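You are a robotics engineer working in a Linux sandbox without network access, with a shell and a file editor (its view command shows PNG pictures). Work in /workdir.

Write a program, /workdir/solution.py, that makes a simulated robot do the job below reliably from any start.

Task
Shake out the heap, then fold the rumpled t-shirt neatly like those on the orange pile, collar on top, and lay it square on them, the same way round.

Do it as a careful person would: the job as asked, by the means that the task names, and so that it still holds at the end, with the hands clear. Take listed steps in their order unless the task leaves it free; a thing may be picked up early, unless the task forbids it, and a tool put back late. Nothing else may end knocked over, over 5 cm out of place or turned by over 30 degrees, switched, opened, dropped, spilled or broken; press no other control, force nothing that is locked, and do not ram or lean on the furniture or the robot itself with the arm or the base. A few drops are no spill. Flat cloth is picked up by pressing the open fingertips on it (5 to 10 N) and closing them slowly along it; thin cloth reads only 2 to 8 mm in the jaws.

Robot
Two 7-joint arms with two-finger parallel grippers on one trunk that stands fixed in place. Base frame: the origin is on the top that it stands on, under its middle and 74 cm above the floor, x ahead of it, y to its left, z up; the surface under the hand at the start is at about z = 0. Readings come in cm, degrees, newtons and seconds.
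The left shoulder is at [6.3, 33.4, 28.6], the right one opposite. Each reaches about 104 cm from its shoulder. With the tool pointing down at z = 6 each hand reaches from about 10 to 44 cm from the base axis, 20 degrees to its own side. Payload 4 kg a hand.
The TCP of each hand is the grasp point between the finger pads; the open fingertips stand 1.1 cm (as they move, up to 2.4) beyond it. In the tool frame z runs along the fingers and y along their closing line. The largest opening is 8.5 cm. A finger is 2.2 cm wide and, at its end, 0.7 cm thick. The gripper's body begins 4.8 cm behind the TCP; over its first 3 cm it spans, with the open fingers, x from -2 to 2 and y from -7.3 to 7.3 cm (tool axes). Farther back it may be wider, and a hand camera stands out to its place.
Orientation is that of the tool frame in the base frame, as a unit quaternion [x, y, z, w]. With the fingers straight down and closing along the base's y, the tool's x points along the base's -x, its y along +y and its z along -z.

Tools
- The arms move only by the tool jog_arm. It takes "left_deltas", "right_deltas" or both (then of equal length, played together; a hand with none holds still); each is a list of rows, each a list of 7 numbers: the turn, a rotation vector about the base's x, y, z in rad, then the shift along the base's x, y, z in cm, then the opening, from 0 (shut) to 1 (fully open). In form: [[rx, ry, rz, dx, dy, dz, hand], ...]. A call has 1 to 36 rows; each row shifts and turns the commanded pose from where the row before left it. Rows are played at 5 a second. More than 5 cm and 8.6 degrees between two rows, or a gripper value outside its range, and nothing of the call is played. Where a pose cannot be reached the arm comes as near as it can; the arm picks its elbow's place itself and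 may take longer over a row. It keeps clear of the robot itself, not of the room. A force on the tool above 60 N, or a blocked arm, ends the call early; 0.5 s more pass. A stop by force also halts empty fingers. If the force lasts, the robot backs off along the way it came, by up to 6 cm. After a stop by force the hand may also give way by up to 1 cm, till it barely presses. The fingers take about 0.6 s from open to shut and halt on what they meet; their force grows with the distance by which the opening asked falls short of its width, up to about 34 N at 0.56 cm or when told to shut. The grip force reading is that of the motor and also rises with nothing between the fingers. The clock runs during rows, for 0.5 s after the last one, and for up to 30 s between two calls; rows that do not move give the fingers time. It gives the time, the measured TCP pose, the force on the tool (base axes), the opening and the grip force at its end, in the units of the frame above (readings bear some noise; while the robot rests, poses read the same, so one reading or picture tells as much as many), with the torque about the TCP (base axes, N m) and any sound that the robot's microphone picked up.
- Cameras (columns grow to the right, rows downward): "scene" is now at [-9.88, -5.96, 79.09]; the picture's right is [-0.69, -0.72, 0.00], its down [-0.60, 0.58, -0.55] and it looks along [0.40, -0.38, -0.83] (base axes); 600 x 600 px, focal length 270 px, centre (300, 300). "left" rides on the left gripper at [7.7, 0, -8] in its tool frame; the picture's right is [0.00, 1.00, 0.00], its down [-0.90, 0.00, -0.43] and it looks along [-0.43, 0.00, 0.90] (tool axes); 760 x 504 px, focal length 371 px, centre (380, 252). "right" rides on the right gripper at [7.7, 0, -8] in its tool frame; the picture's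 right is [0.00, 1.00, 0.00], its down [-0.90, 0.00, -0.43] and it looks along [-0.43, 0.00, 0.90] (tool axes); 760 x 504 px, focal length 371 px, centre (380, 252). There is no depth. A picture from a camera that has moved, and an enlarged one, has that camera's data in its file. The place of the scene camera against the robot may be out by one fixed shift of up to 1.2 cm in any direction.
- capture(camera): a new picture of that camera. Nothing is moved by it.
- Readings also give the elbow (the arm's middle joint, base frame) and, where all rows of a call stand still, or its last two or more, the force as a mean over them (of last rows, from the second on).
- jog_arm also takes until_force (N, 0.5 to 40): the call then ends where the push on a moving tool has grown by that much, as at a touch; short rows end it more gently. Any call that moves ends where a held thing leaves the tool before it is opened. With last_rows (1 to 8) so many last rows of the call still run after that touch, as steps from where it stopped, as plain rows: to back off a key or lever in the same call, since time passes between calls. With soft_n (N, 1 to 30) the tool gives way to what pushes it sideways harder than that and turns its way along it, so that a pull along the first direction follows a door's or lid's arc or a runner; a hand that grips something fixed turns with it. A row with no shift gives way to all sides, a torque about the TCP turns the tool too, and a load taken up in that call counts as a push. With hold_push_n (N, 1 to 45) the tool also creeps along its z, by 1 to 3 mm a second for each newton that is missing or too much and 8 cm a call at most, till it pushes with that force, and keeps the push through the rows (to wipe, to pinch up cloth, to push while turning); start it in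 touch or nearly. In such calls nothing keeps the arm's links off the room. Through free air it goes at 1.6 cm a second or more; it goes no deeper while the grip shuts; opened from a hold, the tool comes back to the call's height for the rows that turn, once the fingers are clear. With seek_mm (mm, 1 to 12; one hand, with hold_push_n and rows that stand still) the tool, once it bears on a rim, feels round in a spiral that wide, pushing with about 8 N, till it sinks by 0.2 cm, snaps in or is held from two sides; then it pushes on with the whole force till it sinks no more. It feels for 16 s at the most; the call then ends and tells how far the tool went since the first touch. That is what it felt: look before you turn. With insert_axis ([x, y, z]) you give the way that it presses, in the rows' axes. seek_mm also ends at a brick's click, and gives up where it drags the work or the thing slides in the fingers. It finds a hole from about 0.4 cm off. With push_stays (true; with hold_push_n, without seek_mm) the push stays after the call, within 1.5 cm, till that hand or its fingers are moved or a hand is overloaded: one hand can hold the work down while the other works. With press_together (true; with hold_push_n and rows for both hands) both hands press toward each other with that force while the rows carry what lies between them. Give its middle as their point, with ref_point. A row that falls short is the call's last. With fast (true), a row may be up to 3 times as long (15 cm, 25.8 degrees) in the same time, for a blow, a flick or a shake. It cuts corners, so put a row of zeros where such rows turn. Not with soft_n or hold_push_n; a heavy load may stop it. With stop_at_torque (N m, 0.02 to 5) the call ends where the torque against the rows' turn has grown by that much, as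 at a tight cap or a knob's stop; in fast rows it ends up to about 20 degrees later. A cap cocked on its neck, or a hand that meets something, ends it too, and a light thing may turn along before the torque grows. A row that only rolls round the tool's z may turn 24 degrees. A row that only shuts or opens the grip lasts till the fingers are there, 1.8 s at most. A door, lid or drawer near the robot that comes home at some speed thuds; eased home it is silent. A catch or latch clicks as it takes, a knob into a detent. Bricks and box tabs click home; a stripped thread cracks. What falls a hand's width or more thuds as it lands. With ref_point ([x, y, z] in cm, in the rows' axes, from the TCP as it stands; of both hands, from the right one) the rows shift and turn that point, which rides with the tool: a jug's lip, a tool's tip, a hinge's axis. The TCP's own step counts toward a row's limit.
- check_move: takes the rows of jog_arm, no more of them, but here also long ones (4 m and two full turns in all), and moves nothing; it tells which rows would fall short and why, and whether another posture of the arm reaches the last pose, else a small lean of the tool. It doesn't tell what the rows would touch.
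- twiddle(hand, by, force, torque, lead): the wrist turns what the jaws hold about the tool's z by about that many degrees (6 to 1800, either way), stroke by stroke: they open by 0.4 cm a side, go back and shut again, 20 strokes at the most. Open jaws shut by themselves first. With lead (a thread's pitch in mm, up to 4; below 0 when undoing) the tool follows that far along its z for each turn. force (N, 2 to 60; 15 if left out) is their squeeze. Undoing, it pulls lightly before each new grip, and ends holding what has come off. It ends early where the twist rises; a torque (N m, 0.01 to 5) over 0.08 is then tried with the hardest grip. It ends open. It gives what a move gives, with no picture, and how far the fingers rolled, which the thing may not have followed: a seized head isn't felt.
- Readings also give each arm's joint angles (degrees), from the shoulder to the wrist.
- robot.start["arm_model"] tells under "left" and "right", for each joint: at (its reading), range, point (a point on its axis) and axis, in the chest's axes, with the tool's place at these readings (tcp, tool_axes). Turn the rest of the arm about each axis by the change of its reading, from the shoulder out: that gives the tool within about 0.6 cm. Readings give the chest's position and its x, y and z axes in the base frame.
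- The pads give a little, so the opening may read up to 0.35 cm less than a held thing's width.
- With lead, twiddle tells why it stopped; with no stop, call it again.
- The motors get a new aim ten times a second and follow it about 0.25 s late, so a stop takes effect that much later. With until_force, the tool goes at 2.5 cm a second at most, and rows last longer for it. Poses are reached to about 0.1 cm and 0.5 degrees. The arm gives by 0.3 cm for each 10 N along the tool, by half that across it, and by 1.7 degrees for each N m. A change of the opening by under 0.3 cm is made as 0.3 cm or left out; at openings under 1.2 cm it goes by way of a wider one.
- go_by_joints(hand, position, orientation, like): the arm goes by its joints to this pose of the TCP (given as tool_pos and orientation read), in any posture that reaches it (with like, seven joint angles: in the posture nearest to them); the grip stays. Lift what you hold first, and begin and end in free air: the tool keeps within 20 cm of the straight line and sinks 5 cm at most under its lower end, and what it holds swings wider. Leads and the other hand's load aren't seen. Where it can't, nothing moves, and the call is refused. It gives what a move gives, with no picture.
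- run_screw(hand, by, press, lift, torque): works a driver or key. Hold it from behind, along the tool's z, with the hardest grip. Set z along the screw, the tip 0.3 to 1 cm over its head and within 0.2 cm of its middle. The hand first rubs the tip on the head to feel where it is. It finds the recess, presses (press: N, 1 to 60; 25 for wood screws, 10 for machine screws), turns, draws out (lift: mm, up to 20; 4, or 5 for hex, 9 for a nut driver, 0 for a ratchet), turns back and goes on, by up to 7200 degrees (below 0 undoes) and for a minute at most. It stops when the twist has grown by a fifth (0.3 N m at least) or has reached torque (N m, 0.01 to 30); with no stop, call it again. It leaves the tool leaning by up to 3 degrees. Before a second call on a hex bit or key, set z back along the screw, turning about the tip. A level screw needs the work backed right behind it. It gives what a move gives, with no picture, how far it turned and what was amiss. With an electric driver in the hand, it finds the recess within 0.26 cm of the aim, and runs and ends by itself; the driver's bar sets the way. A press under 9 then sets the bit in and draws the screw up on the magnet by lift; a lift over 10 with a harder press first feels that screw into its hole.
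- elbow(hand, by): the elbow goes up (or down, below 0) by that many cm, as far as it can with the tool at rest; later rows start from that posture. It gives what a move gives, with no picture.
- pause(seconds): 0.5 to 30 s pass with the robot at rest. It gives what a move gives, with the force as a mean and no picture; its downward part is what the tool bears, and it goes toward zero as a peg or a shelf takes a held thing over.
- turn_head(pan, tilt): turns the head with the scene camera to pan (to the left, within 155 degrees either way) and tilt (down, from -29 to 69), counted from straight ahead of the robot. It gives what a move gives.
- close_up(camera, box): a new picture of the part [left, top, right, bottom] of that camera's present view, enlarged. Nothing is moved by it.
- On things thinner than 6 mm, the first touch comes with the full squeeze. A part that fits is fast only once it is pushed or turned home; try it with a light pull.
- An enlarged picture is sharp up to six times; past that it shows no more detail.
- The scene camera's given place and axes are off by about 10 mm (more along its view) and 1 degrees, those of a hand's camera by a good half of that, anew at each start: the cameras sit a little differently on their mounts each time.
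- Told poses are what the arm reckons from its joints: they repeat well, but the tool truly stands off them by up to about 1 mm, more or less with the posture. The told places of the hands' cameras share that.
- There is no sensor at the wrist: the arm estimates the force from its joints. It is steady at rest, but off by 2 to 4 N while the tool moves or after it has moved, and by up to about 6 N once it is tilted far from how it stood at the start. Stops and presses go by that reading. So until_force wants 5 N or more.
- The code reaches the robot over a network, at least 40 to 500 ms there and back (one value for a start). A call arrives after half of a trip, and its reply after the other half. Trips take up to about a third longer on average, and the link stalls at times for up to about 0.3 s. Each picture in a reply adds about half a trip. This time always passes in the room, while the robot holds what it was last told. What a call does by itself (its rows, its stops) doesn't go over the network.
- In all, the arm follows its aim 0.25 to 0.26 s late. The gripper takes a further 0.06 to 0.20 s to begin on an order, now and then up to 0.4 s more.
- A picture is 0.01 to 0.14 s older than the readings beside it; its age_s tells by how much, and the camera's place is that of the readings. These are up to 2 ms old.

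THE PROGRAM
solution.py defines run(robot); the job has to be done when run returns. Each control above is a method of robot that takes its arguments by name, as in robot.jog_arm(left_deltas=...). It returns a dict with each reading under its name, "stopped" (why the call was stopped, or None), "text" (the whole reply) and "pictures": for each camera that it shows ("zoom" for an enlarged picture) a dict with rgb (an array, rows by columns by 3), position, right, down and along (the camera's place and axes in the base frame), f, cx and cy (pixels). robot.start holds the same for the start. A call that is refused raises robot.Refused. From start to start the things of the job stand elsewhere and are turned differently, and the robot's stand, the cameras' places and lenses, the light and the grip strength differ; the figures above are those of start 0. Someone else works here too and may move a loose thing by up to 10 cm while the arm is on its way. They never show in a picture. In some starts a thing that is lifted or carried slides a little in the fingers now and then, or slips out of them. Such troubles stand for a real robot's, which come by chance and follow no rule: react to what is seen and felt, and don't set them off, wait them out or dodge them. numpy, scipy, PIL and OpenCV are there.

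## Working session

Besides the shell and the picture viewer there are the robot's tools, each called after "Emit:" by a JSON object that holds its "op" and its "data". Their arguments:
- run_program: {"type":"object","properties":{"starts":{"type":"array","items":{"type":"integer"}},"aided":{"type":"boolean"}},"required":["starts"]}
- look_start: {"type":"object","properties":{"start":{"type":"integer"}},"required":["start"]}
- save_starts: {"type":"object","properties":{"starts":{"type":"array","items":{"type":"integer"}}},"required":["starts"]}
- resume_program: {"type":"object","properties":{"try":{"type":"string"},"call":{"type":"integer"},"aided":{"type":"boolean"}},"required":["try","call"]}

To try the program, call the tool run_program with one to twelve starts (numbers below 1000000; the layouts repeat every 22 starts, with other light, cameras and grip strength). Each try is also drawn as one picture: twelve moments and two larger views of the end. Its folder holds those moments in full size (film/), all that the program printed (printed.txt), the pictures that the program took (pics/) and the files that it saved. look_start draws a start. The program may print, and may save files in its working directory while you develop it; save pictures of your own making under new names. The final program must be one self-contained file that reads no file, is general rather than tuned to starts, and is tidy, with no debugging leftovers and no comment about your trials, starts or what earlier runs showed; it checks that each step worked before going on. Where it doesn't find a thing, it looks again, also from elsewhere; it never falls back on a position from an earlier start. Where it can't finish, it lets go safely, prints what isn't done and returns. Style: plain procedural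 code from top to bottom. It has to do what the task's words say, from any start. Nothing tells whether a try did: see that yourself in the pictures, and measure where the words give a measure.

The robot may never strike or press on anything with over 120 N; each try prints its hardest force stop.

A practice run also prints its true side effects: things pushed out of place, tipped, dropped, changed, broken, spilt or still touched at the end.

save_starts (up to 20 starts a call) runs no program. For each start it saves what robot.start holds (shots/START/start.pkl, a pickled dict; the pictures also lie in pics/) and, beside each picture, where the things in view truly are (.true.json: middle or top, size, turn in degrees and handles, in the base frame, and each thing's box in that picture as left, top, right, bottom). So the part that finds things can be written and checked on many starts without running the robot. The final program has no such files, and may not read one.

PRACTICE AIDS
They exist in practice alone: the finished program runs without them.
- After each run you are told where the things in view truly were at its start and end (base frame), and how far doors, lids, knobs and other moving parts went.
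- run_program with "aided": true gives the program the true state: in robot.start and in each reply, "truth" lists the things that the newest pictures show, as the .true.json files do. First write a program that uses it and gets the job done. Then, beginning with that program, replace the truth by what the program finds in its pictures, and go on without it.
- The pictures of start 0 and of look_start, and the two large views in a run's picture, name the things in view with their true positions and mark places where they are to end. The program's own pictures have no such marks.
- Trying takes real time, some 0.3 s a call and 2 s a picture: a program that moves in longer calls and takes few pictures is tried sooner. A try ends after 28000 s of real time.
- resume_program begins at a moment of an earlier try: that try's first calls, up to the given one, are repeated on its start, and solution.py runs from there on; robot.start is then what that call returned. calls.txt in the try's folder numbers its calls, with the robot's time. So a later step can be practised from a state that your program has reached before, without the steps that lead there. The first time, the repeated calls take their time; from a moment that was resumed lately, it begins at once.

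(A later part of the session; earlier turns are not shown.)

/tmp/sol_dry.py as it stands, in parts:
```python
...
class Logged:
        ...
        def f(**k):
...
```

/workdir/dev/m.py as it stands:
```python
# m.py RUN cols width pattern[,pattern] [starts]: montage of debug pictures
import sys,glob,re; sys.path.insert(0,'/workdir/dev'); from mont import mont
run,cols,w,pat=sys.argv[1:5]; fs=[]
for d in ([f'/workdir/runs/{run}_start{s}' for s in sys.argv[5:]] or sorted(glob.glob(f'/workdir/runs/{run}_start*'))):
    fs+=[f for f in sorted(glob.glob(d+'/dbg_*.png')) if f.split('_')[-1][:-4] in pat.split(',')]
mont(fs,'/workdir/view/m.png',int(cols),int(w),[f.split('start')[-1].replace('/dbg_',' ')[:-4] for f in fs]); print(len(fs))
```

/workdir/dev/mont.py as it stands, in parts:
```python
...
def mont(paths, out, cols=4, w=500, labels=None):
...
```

```bash
cd /workdir; python3 dev/sum.py 017 | cut -c1-1500; python3 dev/m.py 017 4 420 endclose,packet
```

```text
1 (4359s) 12:! pile at [ 33. 38.9 316.1] [22.5 20.8] 93 4.2 24:! pile 100 [-14. -1.7] -30.0 P[.0] 30:F the fingers did not shu@ take_far_corner 32:! pile 100 [-2.6 -8. ] -30.0 P[.48] P[.36] st54.4/4.0 59:stopped in row 18 (left hand): the fo 59:F a hand was held up with@ shake_out 62:! pile 100 [-5. -5.7] -30.0 62:sheet 3.82 take inf P[.0] 68:F the fingers did not shu@ take_far_corner 70:! pile 100 [ 3.2 -9. ] -30.0 70:sheet 5.46 take inf P[3.88] 75:SLIP 77:! pile 100 [-11.9 -5.4] -29.0 77:sheet 5.82 take inf 79:stopped in row 3 (left hand): the for P[.0] 84:! pile 100 [-9.5 -6.4] -30.0 84:sheet 5.47 take inf P[3.4] 91:! pile 100 [-5.6 -2.3] -29.0 91:sheet 5.68 take inf 93:stopped in row 3 (left hand): the for P[.0] 98:! pile 100 [ 3.2 -3.9] -30.0 98:sheet 5.75 take inf 100:stopped in row 3 (left hand): the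 for P[.0] 105:! pile 100 [ 5.6 -10. ] -29.0 105:sheet 5.61 take inf 107:stopped in row 3 (left hand): the for P[.0] 112:! pile 100 [-2.1 -2.2] -30.0 112:sheet 5.51 take inf 114:stopped in row 2 (left hand): the for P[.0] 119:! pile 100 [-10.3 2.7] -30.0 119:sheet 5.41 take inf P[4.2] 126:! pile 100 [-5. -3.2] -30.0 126:sheet 5.57 take inf 129:stopped in row 3 (left hand): the for P[.0] 134:! pile 100 [ 0.1 -4.4] -29.0 134:sheet 5.62 take inf 136:stopped in row 3 (left hand): the for P[.0] 141:! pile 100 [ -2.4 -10.1] -29.0 141:sheet 5.25 take inf P[.41] 145:SLIP 145:F the shirt slipped from @ shake_out 146:! out of wall time
13 (4740s) 12:! pile at [ 42.2 43.2 326.3] [23.1 20.8] 92 3.6 P[.36] P[.31] st41.6/3.8 47:sheet 2.66 47:! guess 1 take 11.4 P[.53,.28] st38.0/4.3 57:Z -1 right 107 66:! open True [-0.6 2. ] -2.0 [17. 3.1] [26.3 29.9] 42.2 0.0 False 66:F the first fold is not n@fold_and_stack 68:sheet 2.3 68:! open True [-0.5 2. ] -2.0 [17. 3.2] [26.5 29.4] 42.1 0.0 False take inf P[.25] P[.56] st51.8/3.7 96:sheet 0.76 take 11.9 P[.59,.39] st40.4/5.8 108:Z -1 right 114 117:! open True [ 0.1 -1.2] -1.0 [12.9 1.2] [25.1 30. ] 45.8 0.0 False 119:sheet 1.1 take 21.1 P[.25,.17] st40.6/4.1 130:Z 1 right 109 139:! open True [ 0.5 -0.3] 1.0 [15. 1.7] [26.2 35.5] 44.9 0.0 True 139:! fold 6 P[.45,.31] 146:F the folded sides are no@ retried 146:! out of wall time
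16 (5117s) 12:! pile at [ 35.1 44.6 296.6] [22.9 20.5] 93 4.4 P[.0] 29:F the fingers did not shu@ take_far_corner P[.0] P[.25] P[.36] st54.5/0.6 70:sheet 1.07 70:! guess 0 take inf P[.31] P[.31] st55.8/2.6 101:sheet 0.65 take 318.7 P[.28] P[.36] st54.2/4.0 128:sheet 0.63 take 12.8 P[.39,.28] st37.8/4.2 139:Z -1 left 112 148:! open True [-0. 0.7] 0.0 [14. 1.2] [24.7 35.2] 39.6 0.0 False 148:F the first fold is not n@fold_and_stack 150:sheet 2.43 150:! open True [-0.1 0.7] 0.0 [14.1 1. ] [24.6 35.4] 39.5 0.0 False take 18.2 P[.25,.28] st43.1/3.6 164:Z 1 left 114 175:! open True [ 0.2 -0.7] -0.0 [14.7 2.4] [28.4 35.5] 47.3 0.0 True 175:! fold 8 P[.31,.39] 183:! strip [19. 21.6] wide 22.1 len 48.8 shoulders [46.8 48. ] 183:! fold 36 P[.28,.36] 191:! pile 99 [ 0.3 -0. ] 0.0 193:! packet [22.7 21.6] 96 87 [ 2.2 -1.3] 0.0 193:! move 19 P[.64,.76] 206:! done 97 [-1. 0.] 0.0 beyond 1.3 206:! SUCCESS
17 (4422s) 12:! pile at [ 31.7 39.8 310.6] [23.2 21. ] 92 4.2 24:! pile 100 [-13.5 10. ] 8.0 P[.26] P[.4] st54.4/4.6 53:! pile 100 [-9.5 -2. ] -30.0 53:sheet 1.35 53:! guess 1 take 13.2 P[.43,.43] st40.6/4.2 64:Z -1 right 461 73:! pile 100 [-6.9 -7.9] -30.0 73:! open True [-0.2 4.7] -11.0 [12.4 6. ] [24.7 47.3] 36.8 57.6 False 73:F the first fold is not n@fold_and_stack 75:! pile 100 [ -2.3 -12. ] -30.0 75:sheet 2.99 75:! open True [-0.3 4.6] -11.0 [12.5 6.2] [24.8 47.2] 36.8 57.0 False take inf 77:stopped in row 2 (left hand): the for P[.0] 80:F the fingers did not shu@ take_far_corner 82:! pile 100 [ 9.2 -2.1] -30.0 82:sheet 2.99 82:! open True [-0.3 4.6] -11.0 [12.4 6.4] [24.2 46. ] 37.0 57.4 False take inf 85:SLIP P[4.22] 87:SLIP 89:! pile 100 [11.3 -1.7] -29.0 89:sheet 3.28 89:! open True [-0.3 4.7] -11.0 [12.5 6.3] [28. 43.7] 36.6 56.8 False take 15.7 P[.4,.0] 94:F the fingers did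 not shu@ hang_by_side 96:! pile 100 [-7.8 -6.1] -28.0 96:sheet 3.3 96:! open True [-0.1 4.7] -10.0 [10.8 6.3] [22. 56.5] 36.5 50.6 False take inf P[.0] 101:F the fingers did not shu@ take_far_corner 103:! pile 100 [-1. 5.8] -30.0 103:sheet 3.11 103:! open True [-0.1 4.7] -9.0 [11. 6.3] [27.1 41.3] 36.0 57.8 False take 25.2 P[.53,.0] 108:F the fingers did not shu@hang_by_side 110:! pile 100 [ 2.9 -2. ] -30.0 110:sheet 3.31 110:! open True [-0.2 4.8] -8.0 [10.1 4.8] [21.4 55.6] 35.9 28.2 False take inf 112:stopped in row 2 (left hand): the for P[.0] 115:F the fingers did not shu@ take_far_corner
19 (4704s) 12:! pile at [ 35.4 35.3 302. ] [23.2 20.7] 92 3.4 P[.29] P[.32] st57.0/2.9 52:sheet 0.87 take 10.6 P[.4,.4] st40.5/3.3 63:Z 1 right 345 69:stopped in row 1 (right hand): the ar 69:F a hand was held up with@fold_and_stack 70:! straighten 71:out of reach, approached as far as the arm 72:out of reach, approached as far as the arm P[.68] P[.68] st54.3/3.6 107:sheet 1.93 107:! guess 0 take inf P[.32] P[.43] st57.2/3.8 136:! out of wall time
2 (5056s) 12:! pile at [ 37.2 37.9 309.8] [23.2 20.7] 91 3.2 P[.29] P[.38] st54.4/4.4 53:sheet 2.26 53:! guess 0 take inf P[.38] P[.38] st54.5/4.0 81:sheet 0.69 take 16.8 P[.35,.45] st40.3/5.4 92:Z 1 right 168 101:! open True [-0.9 -0. ] 1.0 [10.7 2.3] [26.5 34.2] 45.0 0.0 False 101:F the first fold is not n@fold_and_stack 103:sheet 1.49 103:! open True [-0.9 0. ] 1.0 [10.7 2.1] [26.3 34.4] 45.0 0.0 False take 23.5 P[.32,.45] st40.4/4.1 117:Z 1 right 285 126:sheet 0.46 take 27.4 P[.35,.35] st40.6/4.0 138:Z 1 right 165 147:! open True [ 1.7 -0.8] 3.0 [14.4 1.7] [26.7 34.7] 43.6 0.0 True 147:! fold 74 P[.32,.35] 156:! strip [18.1 20.3] wide 20.4 len 47.7 shoulders [43.7 47.5] 156:! fold 25 P[.38,.32] 163:! pile 100 [0. 0.] 0.0 165:! packet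 [23.5 21. ] 93 94 [-0. -0.8] 0.0 165:! move 15 P[.8,.8] 177:! done 97 [-0.7 0. ] -1.0 beyond 1.8 177:! SUCCESS
3 (4677s) 12:! pile at [ 34.6 40.7 316.4] [23.2 21.4] 92 3.8 24:! pile 100 [-14.9 -3.2] -29.0 P[.25] P[.32] st53.4/2.5 55:! pile 100 [-12.9 0.2] -30.0 55:sheet 0.82 take 27.0 P[.61,.4] st40.5/3.7 66:Z -1 right 481 75:! pile 100 [ 0.5 -12.1] -30.0 75:sheet 2.87 75:! open True [ 0.7 -1. ] -2.0 [13. 1.2] [26.5 34.9] 45.6 49.1 False take 24.1 P[.47,.47] st40.4/3.1 84:SLIP 84:F the shirt slipped from @hang_by_side 85:out of reach, approached as far as the arm 92:! pile 100 [-6. 12.1] -30.0 94:! pile 100 [ 6. -14.9] -25.0 94:sheet 5.81 take inf P[.51] P[.47] st54.2/4.7 118:stopped in row 18 (left hand): the fo 118:F a hand was held up with@ shake_out 121:! pile 100 [-7.2 14.2] -22.0 121:sheet 3.52 take inf P[.68] P[.65] st44.0/3.5 143:! out of wall time
5 (4879s) 12:! pile at [ 39.6 48.1 315. ] [22.5 20.2] 93 4.0 P[.0] 29:F the fingers did not shu@ take_far_corner P[.04] P[.43] P[.32] st54.5/2.6 66:sheet 0.74 take 12.6 P[.48,.36] st40.5/2.8 77:Z -1 right 95 87:! open True [0.5 3.3] 0.0 [16. 9.] [24. 33.] 41.9 0.0 False 87:F the first fold is not n@fold_and_stack 89:sheet 2.49 89:! open True [0.4 3.3] 0.0 [16.1 9. ] [24. 33.] 41.9 0.0 False take inf P[.28] P[.41] st51.8/3.5 117:sheet 1.46 117:! guess 1 take 17.7 P[.43,.43] st43.0/3.9 129:Z -1 right 96 138:! open True [-1.1 0.8] -2.0 [13. 1.8] [26.6 32.2] 44.0 0.0 False 140:sheet 1.4 140:! open True [-1.1 0.7] -2.0 [12.9 1.8] [26.5 32.2] 44.0 0.0 False take 9.2 P[.28,.28] st43.1/3.2 152:Z 1 right 81 161:! open True [0.1 0.8] 1.0 [15.5 0.3] [27.7 35.1] 45.7 0.0 True 161:! fold 9 P[.24,.28] 168:! strip [20. 20.7] wide 21.2 len 47.6 shoulders [46.3 46.7] 168:! fold 17 P[.41,.41] 178:! pile 99 [-0. 0.3] 0.0 180:! packet [22.9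 21.6] 93 83 [ 1.3 -0.5] 1.0 180:! move 25 P[.76,.76] 192:! done 86 [-0.2 -0.3] 1.0 beyond 3.0 192:F the shirt does not lie @fold_and_stack 192:! out of wall time
6 (4481s) 12:! pile at [ 38.6 43.3 288.4] [23.1 20.9] 92 4.0 P[.36] P[.36] st57.0/3.6 52:sheet 0.84 take 14.5 P[.51,.44] st40.4/4.1 63:Z -1 right 137 69:out of reach, approached as far as the arm 74:! open True [0.5 3.4] -1.0 [15.2 2.6] [26.7 29. ] 40.8 0.0 False 74:F the first fold is not n@fold_and_stack 76:sheet 2.47 76:! open True [0.6 3.5] -0.0 [15.1 2.3] [26.6 28.9] 40.8 0.0 False take inf P[.29] P[.36] st54.4/4.9 103:sheet 0.97 take 13.3 P[.61,.32] st35.0/6.4 112:Z -1 right 130 121:! open True [ 0.5 -2. ] -1.0 [13.4 5.5] [27.4 30.1] 42.7 0.0 False 123:sheet 2.34 123:! open True [ 0.6 -2.1] -1.0 [14.5 7.6] [26.2 31.6] 42.7 0.0 False take inf P[.29] P[.44] st54.3/5.2 148:! out of wall time
7 (4324s) 13:! pile at [ 39.1 45.8 329. ] [22.6 20.6] 92 4.4 P[.0] 30:F the fingers did not shu@ take_far_corner P[.0] P[.0] P[.2] P[.4] st57.0/2.9 75:sheet 1.07 take 18.1 P[.28,.28] st40.4/5.6 86:Z 1 right 214 95:sheet 1.06 take 29.6 P[.44,.44] st40.5/3.7 107:Z 1 right 140 118:! open True [ 1.5 -0.9] 3.0 [12.7 1.6] [26.3 36. ] 46.4 0.0 False 118:F the first fold is not n@fold_and_stack 120:sheet 0.75 take 31.4 P[.28,.32] st43.1/5.1 133:Z 1 right 223 141:! out of wall time
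8 (4699s) 12:! pile at [ 54.9 -24.8 201.8] [23.1 21. ] 92 3.8 P[.24] P[.33] st54.4/3.1 51:sheet 1.45 51:! guess 0 take inf P[.24] P[.33] st54.5/4.9 79:sheet 1.75 79:! guess 0 take inf P[.24] P[.48] st57.1/3.0 109:sheet 0.84 take 30.2 P[.24,.33] st42.9/6.5 121:Z -1 right 144 130:sheet 2.06 130:! open True [-0.8 0.3] -2.0 [17. 6.6] [26.6 36.4] 41.5 11.5 False take 24.0 P[.2,.24] st43.2/7.0 142:Z -1 right 94 151:! open True [-0.9 0.5] 1.0 [17.2 8.9] [19.7 32.8] 43.0 0.0 False 151:F the first fold is not n@fold_and_stack 153:sheet 2.3 153:! open True [-0.9 0.5] 1.0 [17.2 8.8] [19.7 32.7] 42.9 0.0 False take inf P[.29] P[.29] st51.9/3.1 178:! out of wall time
9 (4325s) 12:! pile at [ 33.9 43.4 317. ] [22.7 20.9] 93 4.0 P[.0] 29:F the fingers did not shu@ take_far_corner P[.28] P[.4] st57.1/3.3 61:sheet 0.75 take 10.8 P[.53,.28] st40.2/5.5 72:Z -1 right 173 81:! open True [ 0.8 -0. ] 0.0 [12.5 1.6] [26.4 33.5] 44.0 0.0 False 81:F the first fold is not n@fold_and_stack 83:sheet 1.44 83:! open True [ 0.8 -0.1] 0.0 [12.3 1.8] [26.4 33.3] 44.1 0.0 False take 8.7 P[.25,.28] st43.0/5.3 96:Z 1 right 113 105:! open True [ 0.1 -0.6] 1.0 [14.1 2.4] [27.8 34.3] 45.9 0.0 True 105:! fold 12 P[.45,.35] 112:! strip [18. 21.5] wide 21.4 len 47.6 shoulders [45.7 46.8] 112:! fold 29 P[.28,.45] 119:! pile 99 [0. 0.] 0.0 121:! packet [24.2 20.9] 93 90 [ 0.2 -1. ] 0.0 121:! move 13 P[.68,.72] 134:! done 98 [-1. -0.2] -3.0 beyond 1.3 134:! SUCCESS
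8
```

View /workdir/view/m.png

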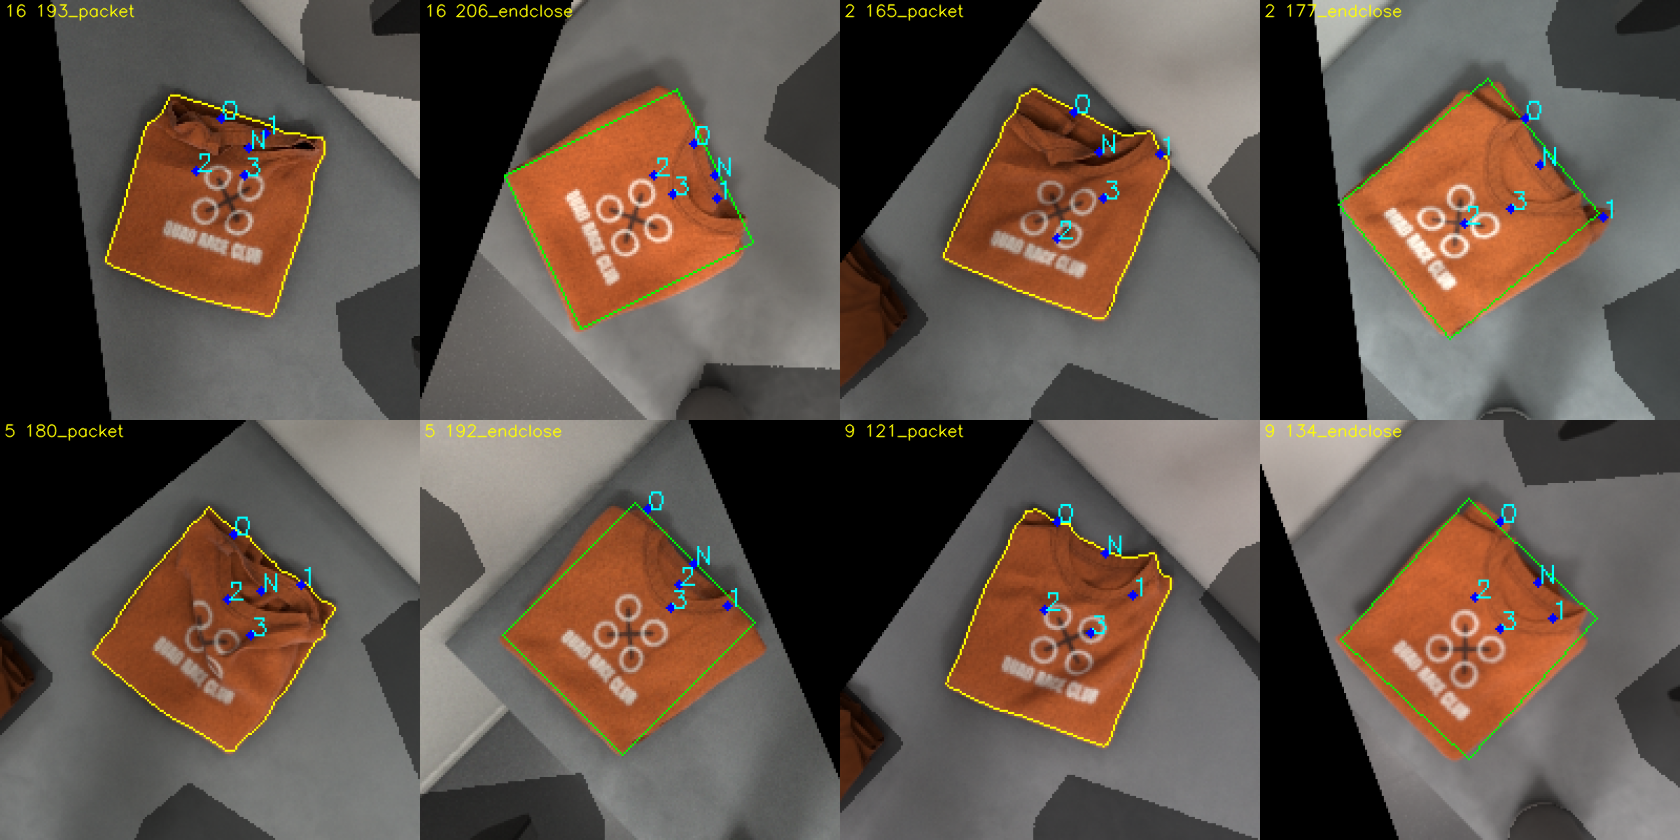

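```bash
cd /workdir; python3 dev/t_fr.py 017 6 4 z 13 16 2 5 6 7 8 9 3
```

```text
(744, 1536, 3)
```

View /workdir/view/m.png

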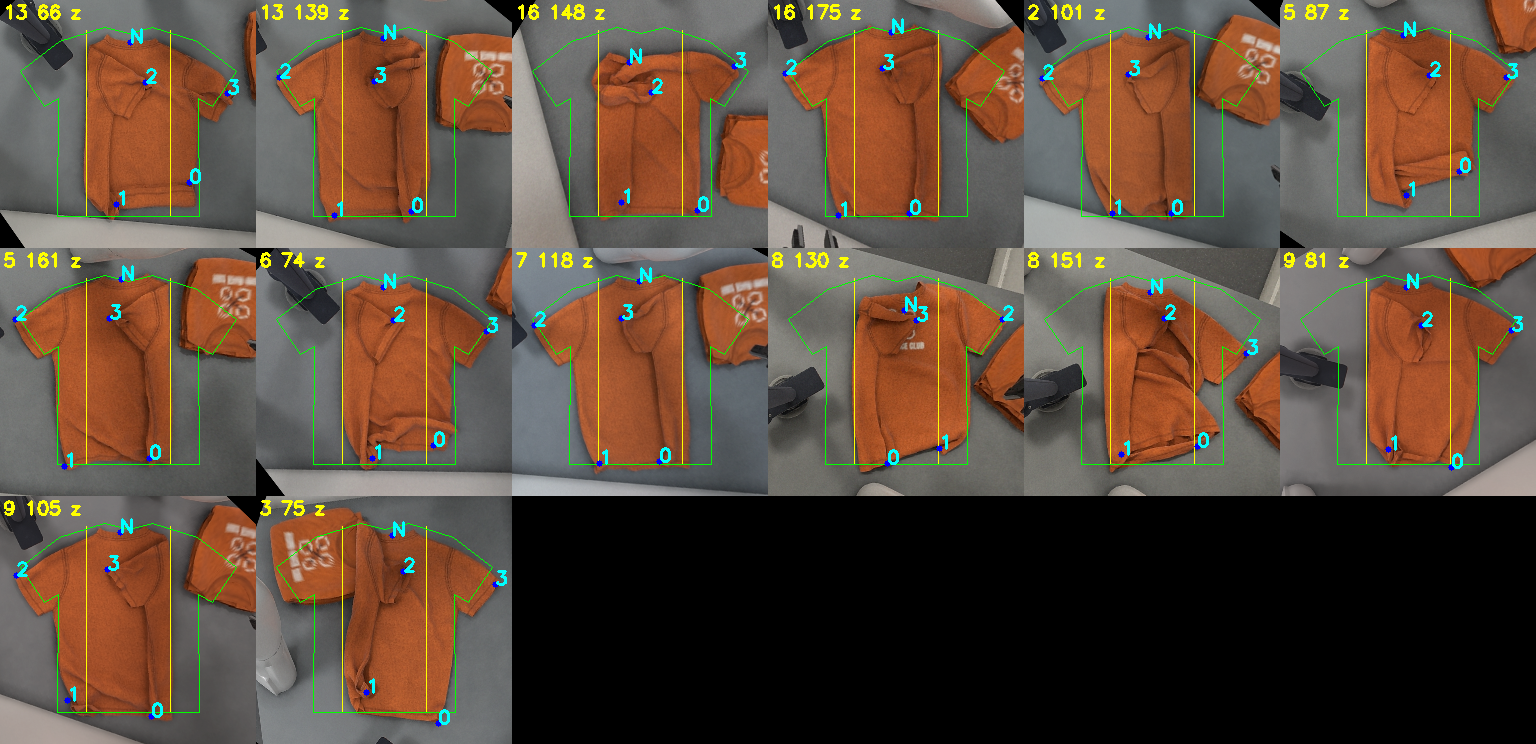

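```bash
cd /workdir; python3 - <<'E'
import sys,glob; sys.path.insert(0,'dev'); from mont import mont
fs=[]
for s in (16,5,7,9):
    d=f'runs/017_start{s}'; fs+=[f for f in sorted(glob.glob(d+'/dbg_0[23]*')) if f.split('_')[-1][:-4] in('apex','missed')][:3]
fs+=sorted(glob.glob('runs/017_start13/dbg_14*'))[:3]
mont(fs,'view/m.png',5,340,[f.split('start')[-1].replace('/dbg_',' ')[:-4] for f in fs])
E
grep -n -B7 -A1 "PINCH \[0.0\]" runs/017_start7/log.txt | cut -c1-200 | head -40; grep -h TRUTH runs/017_start{2,9,16,5}/log.txt | cut -c1-700
```

```text
61-      ELBOW left off by 13 [-12.9, 43.5, -39.5, 94.3, 30.9, 55.0, 26.2]
62-[27 jog_arm2 t=96.3 wall=15/980] L[52.9 23.1  2.9] y-64 l-1,-1 w3.52 F[ 0.2 -0.6  2.5]  
63-      ELBOW left off by 13 [-10.4, 50.5, -35.4, 96.9, 36.7, 46.2, 21.8]
64-      own [[45.6, 16.9, 0.2], [38.1, 19.4, 2.7], [47.6, 14.7, 0.1], [42.1, 23.4, 0.4]] neck [48.7, 9.3, 0.1] open 0.21 top 7.3
65-[28 jog_arm14 t=99.9 wall=84/1064] L[51.5 22.4  2.4] y-64 l-2,-1 w0.0 F[1.6 0.9 8.8]  
66-      ELBOW left off by 13 [-9.3, 49.7, -34.5, 100.1, 37.4, 43.1, 19.5]
67-      own [[45.6, 16.9, 0.2], [38.1, 19.4, 2.7], [47.6, 14.7, 0.1], [42.1, 23.4, 0.4]] neck [48.7, 9.3, 0.1] open 0.21 top 7.3
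68:PINCH [0.0]
69-[29 close_up {'camera': 'scene', 'box': [190, 158, 337, 305]}]
--
80-      ELBOW left off by 13 [-12.4, 43.2, -41.9, 96.5, 32.9, 54.7, 32.2]
81-[34 jog_arm2 t=109.6 wall=14/1156] L[51.3 21.7  2.9] y-74 l-2,-0 w3.48 F[-0.6  0.1  2.1]  
82-      ELBOW left off by 14 [-9.8, 50.3, -37.6, 99.3, 39.2, 45.9, 27.4]
83-      own [[45.6, 16.9, 0.2], [38.1, 19.4, 2.7], [47.6, 14.7, 0.1], [42.1, 23.4, 0.4]] neck [48.7, 9.3, 0.1] open 0.2 top 7.3
84-[35 jog_arm14 t=113.2 wall=75/1231] L[49.9 21.2  2.4] y-74 l-2,-0 w0.0 F[2.7 0.  7.8]  
85-      ELBOW left off by 13 [-8.5, 49.3, -36.3, 102.8, 40.3, 42.7, 24.6]
86-      own [[45.6, 16.9, 0.2], [38.1, 19.4, 2.7], [47.6, 14.7, 0.1], [42.1, 23.4, 0.4]] neck [48.7, 9.3, 0.1] open 0.21 top 7.3
87:PINCH [0.0]
88-[36 close_up {'camera': 'scene', 'box': [192, 162, 340, 310]}]
--
99-      ELBOW left off by 13 [-12.1, 42.3, -41.8, 98.2, 32.6, 53.8, 30.0]
100-[41 jog_arm2 t=122.7 wall=13/1335] L[50.5 21.4  2.9] y-73 l-2,-0 w3.48 F[-1.  -0.3  2.7]  
101-      ELBOW left off by 14 [-9.1, 49.8, -37.2, 100.4, 38.8, 45.5, 25.4]
102-      own [[45.6, 16.9, 0.2], [38.1, 19.4, 2.7], [47.6, 14.7, 0.1], [42.1, 23.4, 0.4]] neck [48.7, 9.3, 0.1] open 0.2 top 7.3
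103-[42 jog_arm14 t=126.3 wall=65/1401] L[48.9 21.   2.4] y-73 l-2,-0 w0.0 F[2.6 0.3 6.2]  
104-      ELBOW left off by 13 [-8.0, 48.7, -35.9, 104.1, 39.7, 41.9, 22.5]
105-      own [[45.6, 16.9, 0.2], [38.1, 19.4, 2.7], [47.6, 14.7, 0.1], [42.1, 23.4, 0.4]] neck [48.7, 9.3, 0.1] open 0.2 top 7.3
106:PINCH [0.0]
107-[43 close_up {'camera': 'scene', 'box': [192, 164, 340, 312]}]
TRUTH [{'name': 'orange club t-shirt', 'centre': [36.5, 38.3, 5.4], 'corners': [[22.4, 40.2, 5.5], [36.2, 22.0, 5.7], [52.2, 35.0, 4.9], [38.4, 53.0, 5.1]], 'top_z': 8.2, 'own_corners': [[48.0, 31.3, 4.0], [36.2, 22.0, 5.7], [35.4, 38.5, 4.6], [37.2, 32.9, 6.2]], 'lies_open': 0.28, 'neck': [42.4, 29.4, 6.0]}, {'name': 'folded orange t-shirt', 'centre': [37.1, 38.1, 3.1], 'size': [21.5, 24.4, 2.1], 'yaw': -140.0, 'tilt': 0, 'foot_top_z': [2.1, 4.1]}, {'name': 'folded orange t-shirt', 'centre': [37.7, 37.3, 1.0], 'size': [21.5, 24.4, 2.1], 'yaw': -142.0, 'tilt': 0, 'foot_top_z': [-0.2, 2.2]}]
TRUTH [{'name': 'orange club t-shirt', 'centre': [32.9, 44.0, 5.5], 'corners': [[18.6, 44.8, 6.1], [32.5, 29.5, 4.9], [49.0, 42.7, 4.8], [32.8, 59.1, 5.8]], 'top_z': 9.0, 'own_corners': [[46.8, 39.6, 6.0], [35.2, 33.5, 8.0], [37.6, 42.6, 4.6], [33.9, 39.6, 5.2]], 'lies_open': 0.28, 'neck': [39.4, 35.3, 6.5]}, {'name': 'folded orange t-shirt', 'centre': [33.6, 43.2, 3.1], 'size': [21.5, 24.4, 2.1], 'yaw': -130.0, 'tilt': 0, 'foot_top_z': [2.1, 4.1]}, {'name': 'folded orange t-shirt', 'centre': [35.0, 42.9, 1.0], 'size': [21.5, 24.4, 2.1], 'yaw': -133.0, 'tilt': 0, 'foot_top_z': [-0.2, 2.2]}]
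TRUTH [{'name': 'orange club t-shirt', 'centre': [35.2, 44.5, 5.5], 'corners': [[21.1, 50.6, 5.7], [30.1, 30.4, 4.5], [49.9, 40.7, 6.0], [40.1, 58.4, 4.6]], 'top_z': 7.6, 'own_corners': [[42.9, 36.6, 4.7], [36.5, 33.9, 4.8], [39.2, 41.4, 4.8], [37.0, 39.0, 6.2]], 'lies_open': 0.28, 'neck': [39.2, 34.0, 4.5]}, {'name': 'folded orange t-shirt', 'centre': [35.2, 44.5, 3.1], 'size': [21.5, 24.4, 2.1], 'yaw': -154.0, 'tilt': 0, 'foot_top_z': [2.1, 4.1]}, {'name': 'folded orange t-shirt', 'centre': [36.0, 43.9, 1.0], 'size': [21.5, 24.4, 2.1], 'yaw': -156.0, 'tilt': 0, 'foot_top_z': [-0.2, 2.2]}]
TRUTH [{'name': 'orange club t-shirt', 'centre': [39.7, 47.9, 5.5], 'corners': [[39.1, 63.3, 5.6], [24.8, 49.0, 5.0], [37.7, 31.9, 6.2], [54.9, 47.6, 3.7]], 'top_z': 7.7, 'own_corners': [[54.0, 45.9, 4.6], [42.6, 36.6, 4.3], [44.9, 42.2, 5.4], [42.2, 43.2, 6.5]], 'lies_open': 0.29, 'neck': [47.5, 40.4, 4.3]}, {'name': 'folded orange t-shirt', 'centre': [39.1, 48.3, 3.1], 'size': [21.5, 24.4, 2.1], 'yaw': -134.0, 'tilt': 0, 'foot_top_z': [2.1, 4.1]}, {'name': 'folded orange t-shirt', 'centre': [40.0, 48.0, 1.0], 'size': [21.5, 24.4, 2.1], 'yaw': -137.0, 'tilt': 0, 'foot_top_z': [-0.2, 2.2]}]
```

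View /workdir/view/m.png

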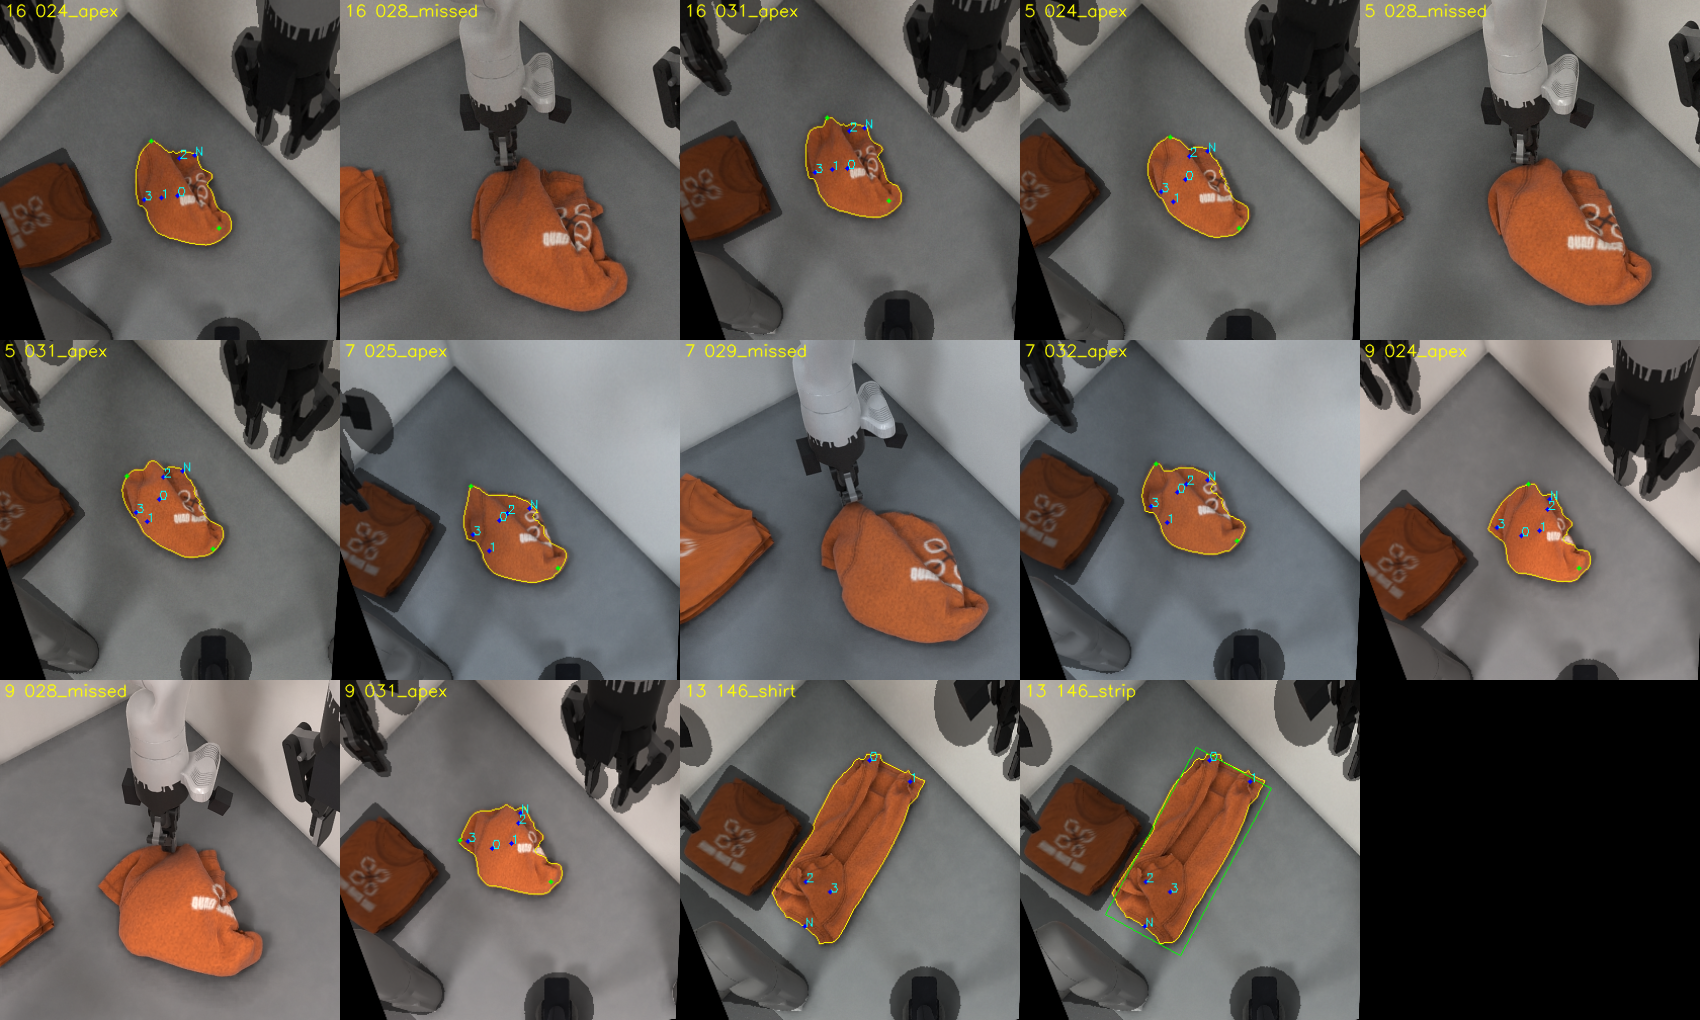

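```bash
cd /workdir; ls runs/017_start9/film runs/017_start9/pics | tail -22 | tr '\n' ' '; python3 - <<'E'
import sys,glob; sys.path.insert(0,'dev'); from mont import mont
fs=[]
for s in (2,9,16,5):
    d=f'runs/017_start{s}'; fs+=[f for f in sorted(glob.glob(d+'/dbg_*')) if f.split('_')[-1][:-4] in('over','down')]
    fs+=sorted(glob.glob(d+'/pics/*.png'))[-1:]
mont(fs,'view/m.png',3,480,[f.split('start')[-1].replace('/dbg_',' ')[:-4] for f in fs])
E
```

```text
104_zoom.json 104_zoom.png 107_zoom.json 107_zoom.png 122_zoom.json 122_zoom.png 127_zoom.json 127_zoom.png 133_zoom.json 133_zoom.png 141_zoom.json 141_zoom.png 149_left.json 149_left.png 151_right.json 151_right.png 160_zoom.json 160_zoom.png 163_zoom.json 163_zoom.png 166_left.json 166_left.png 
```

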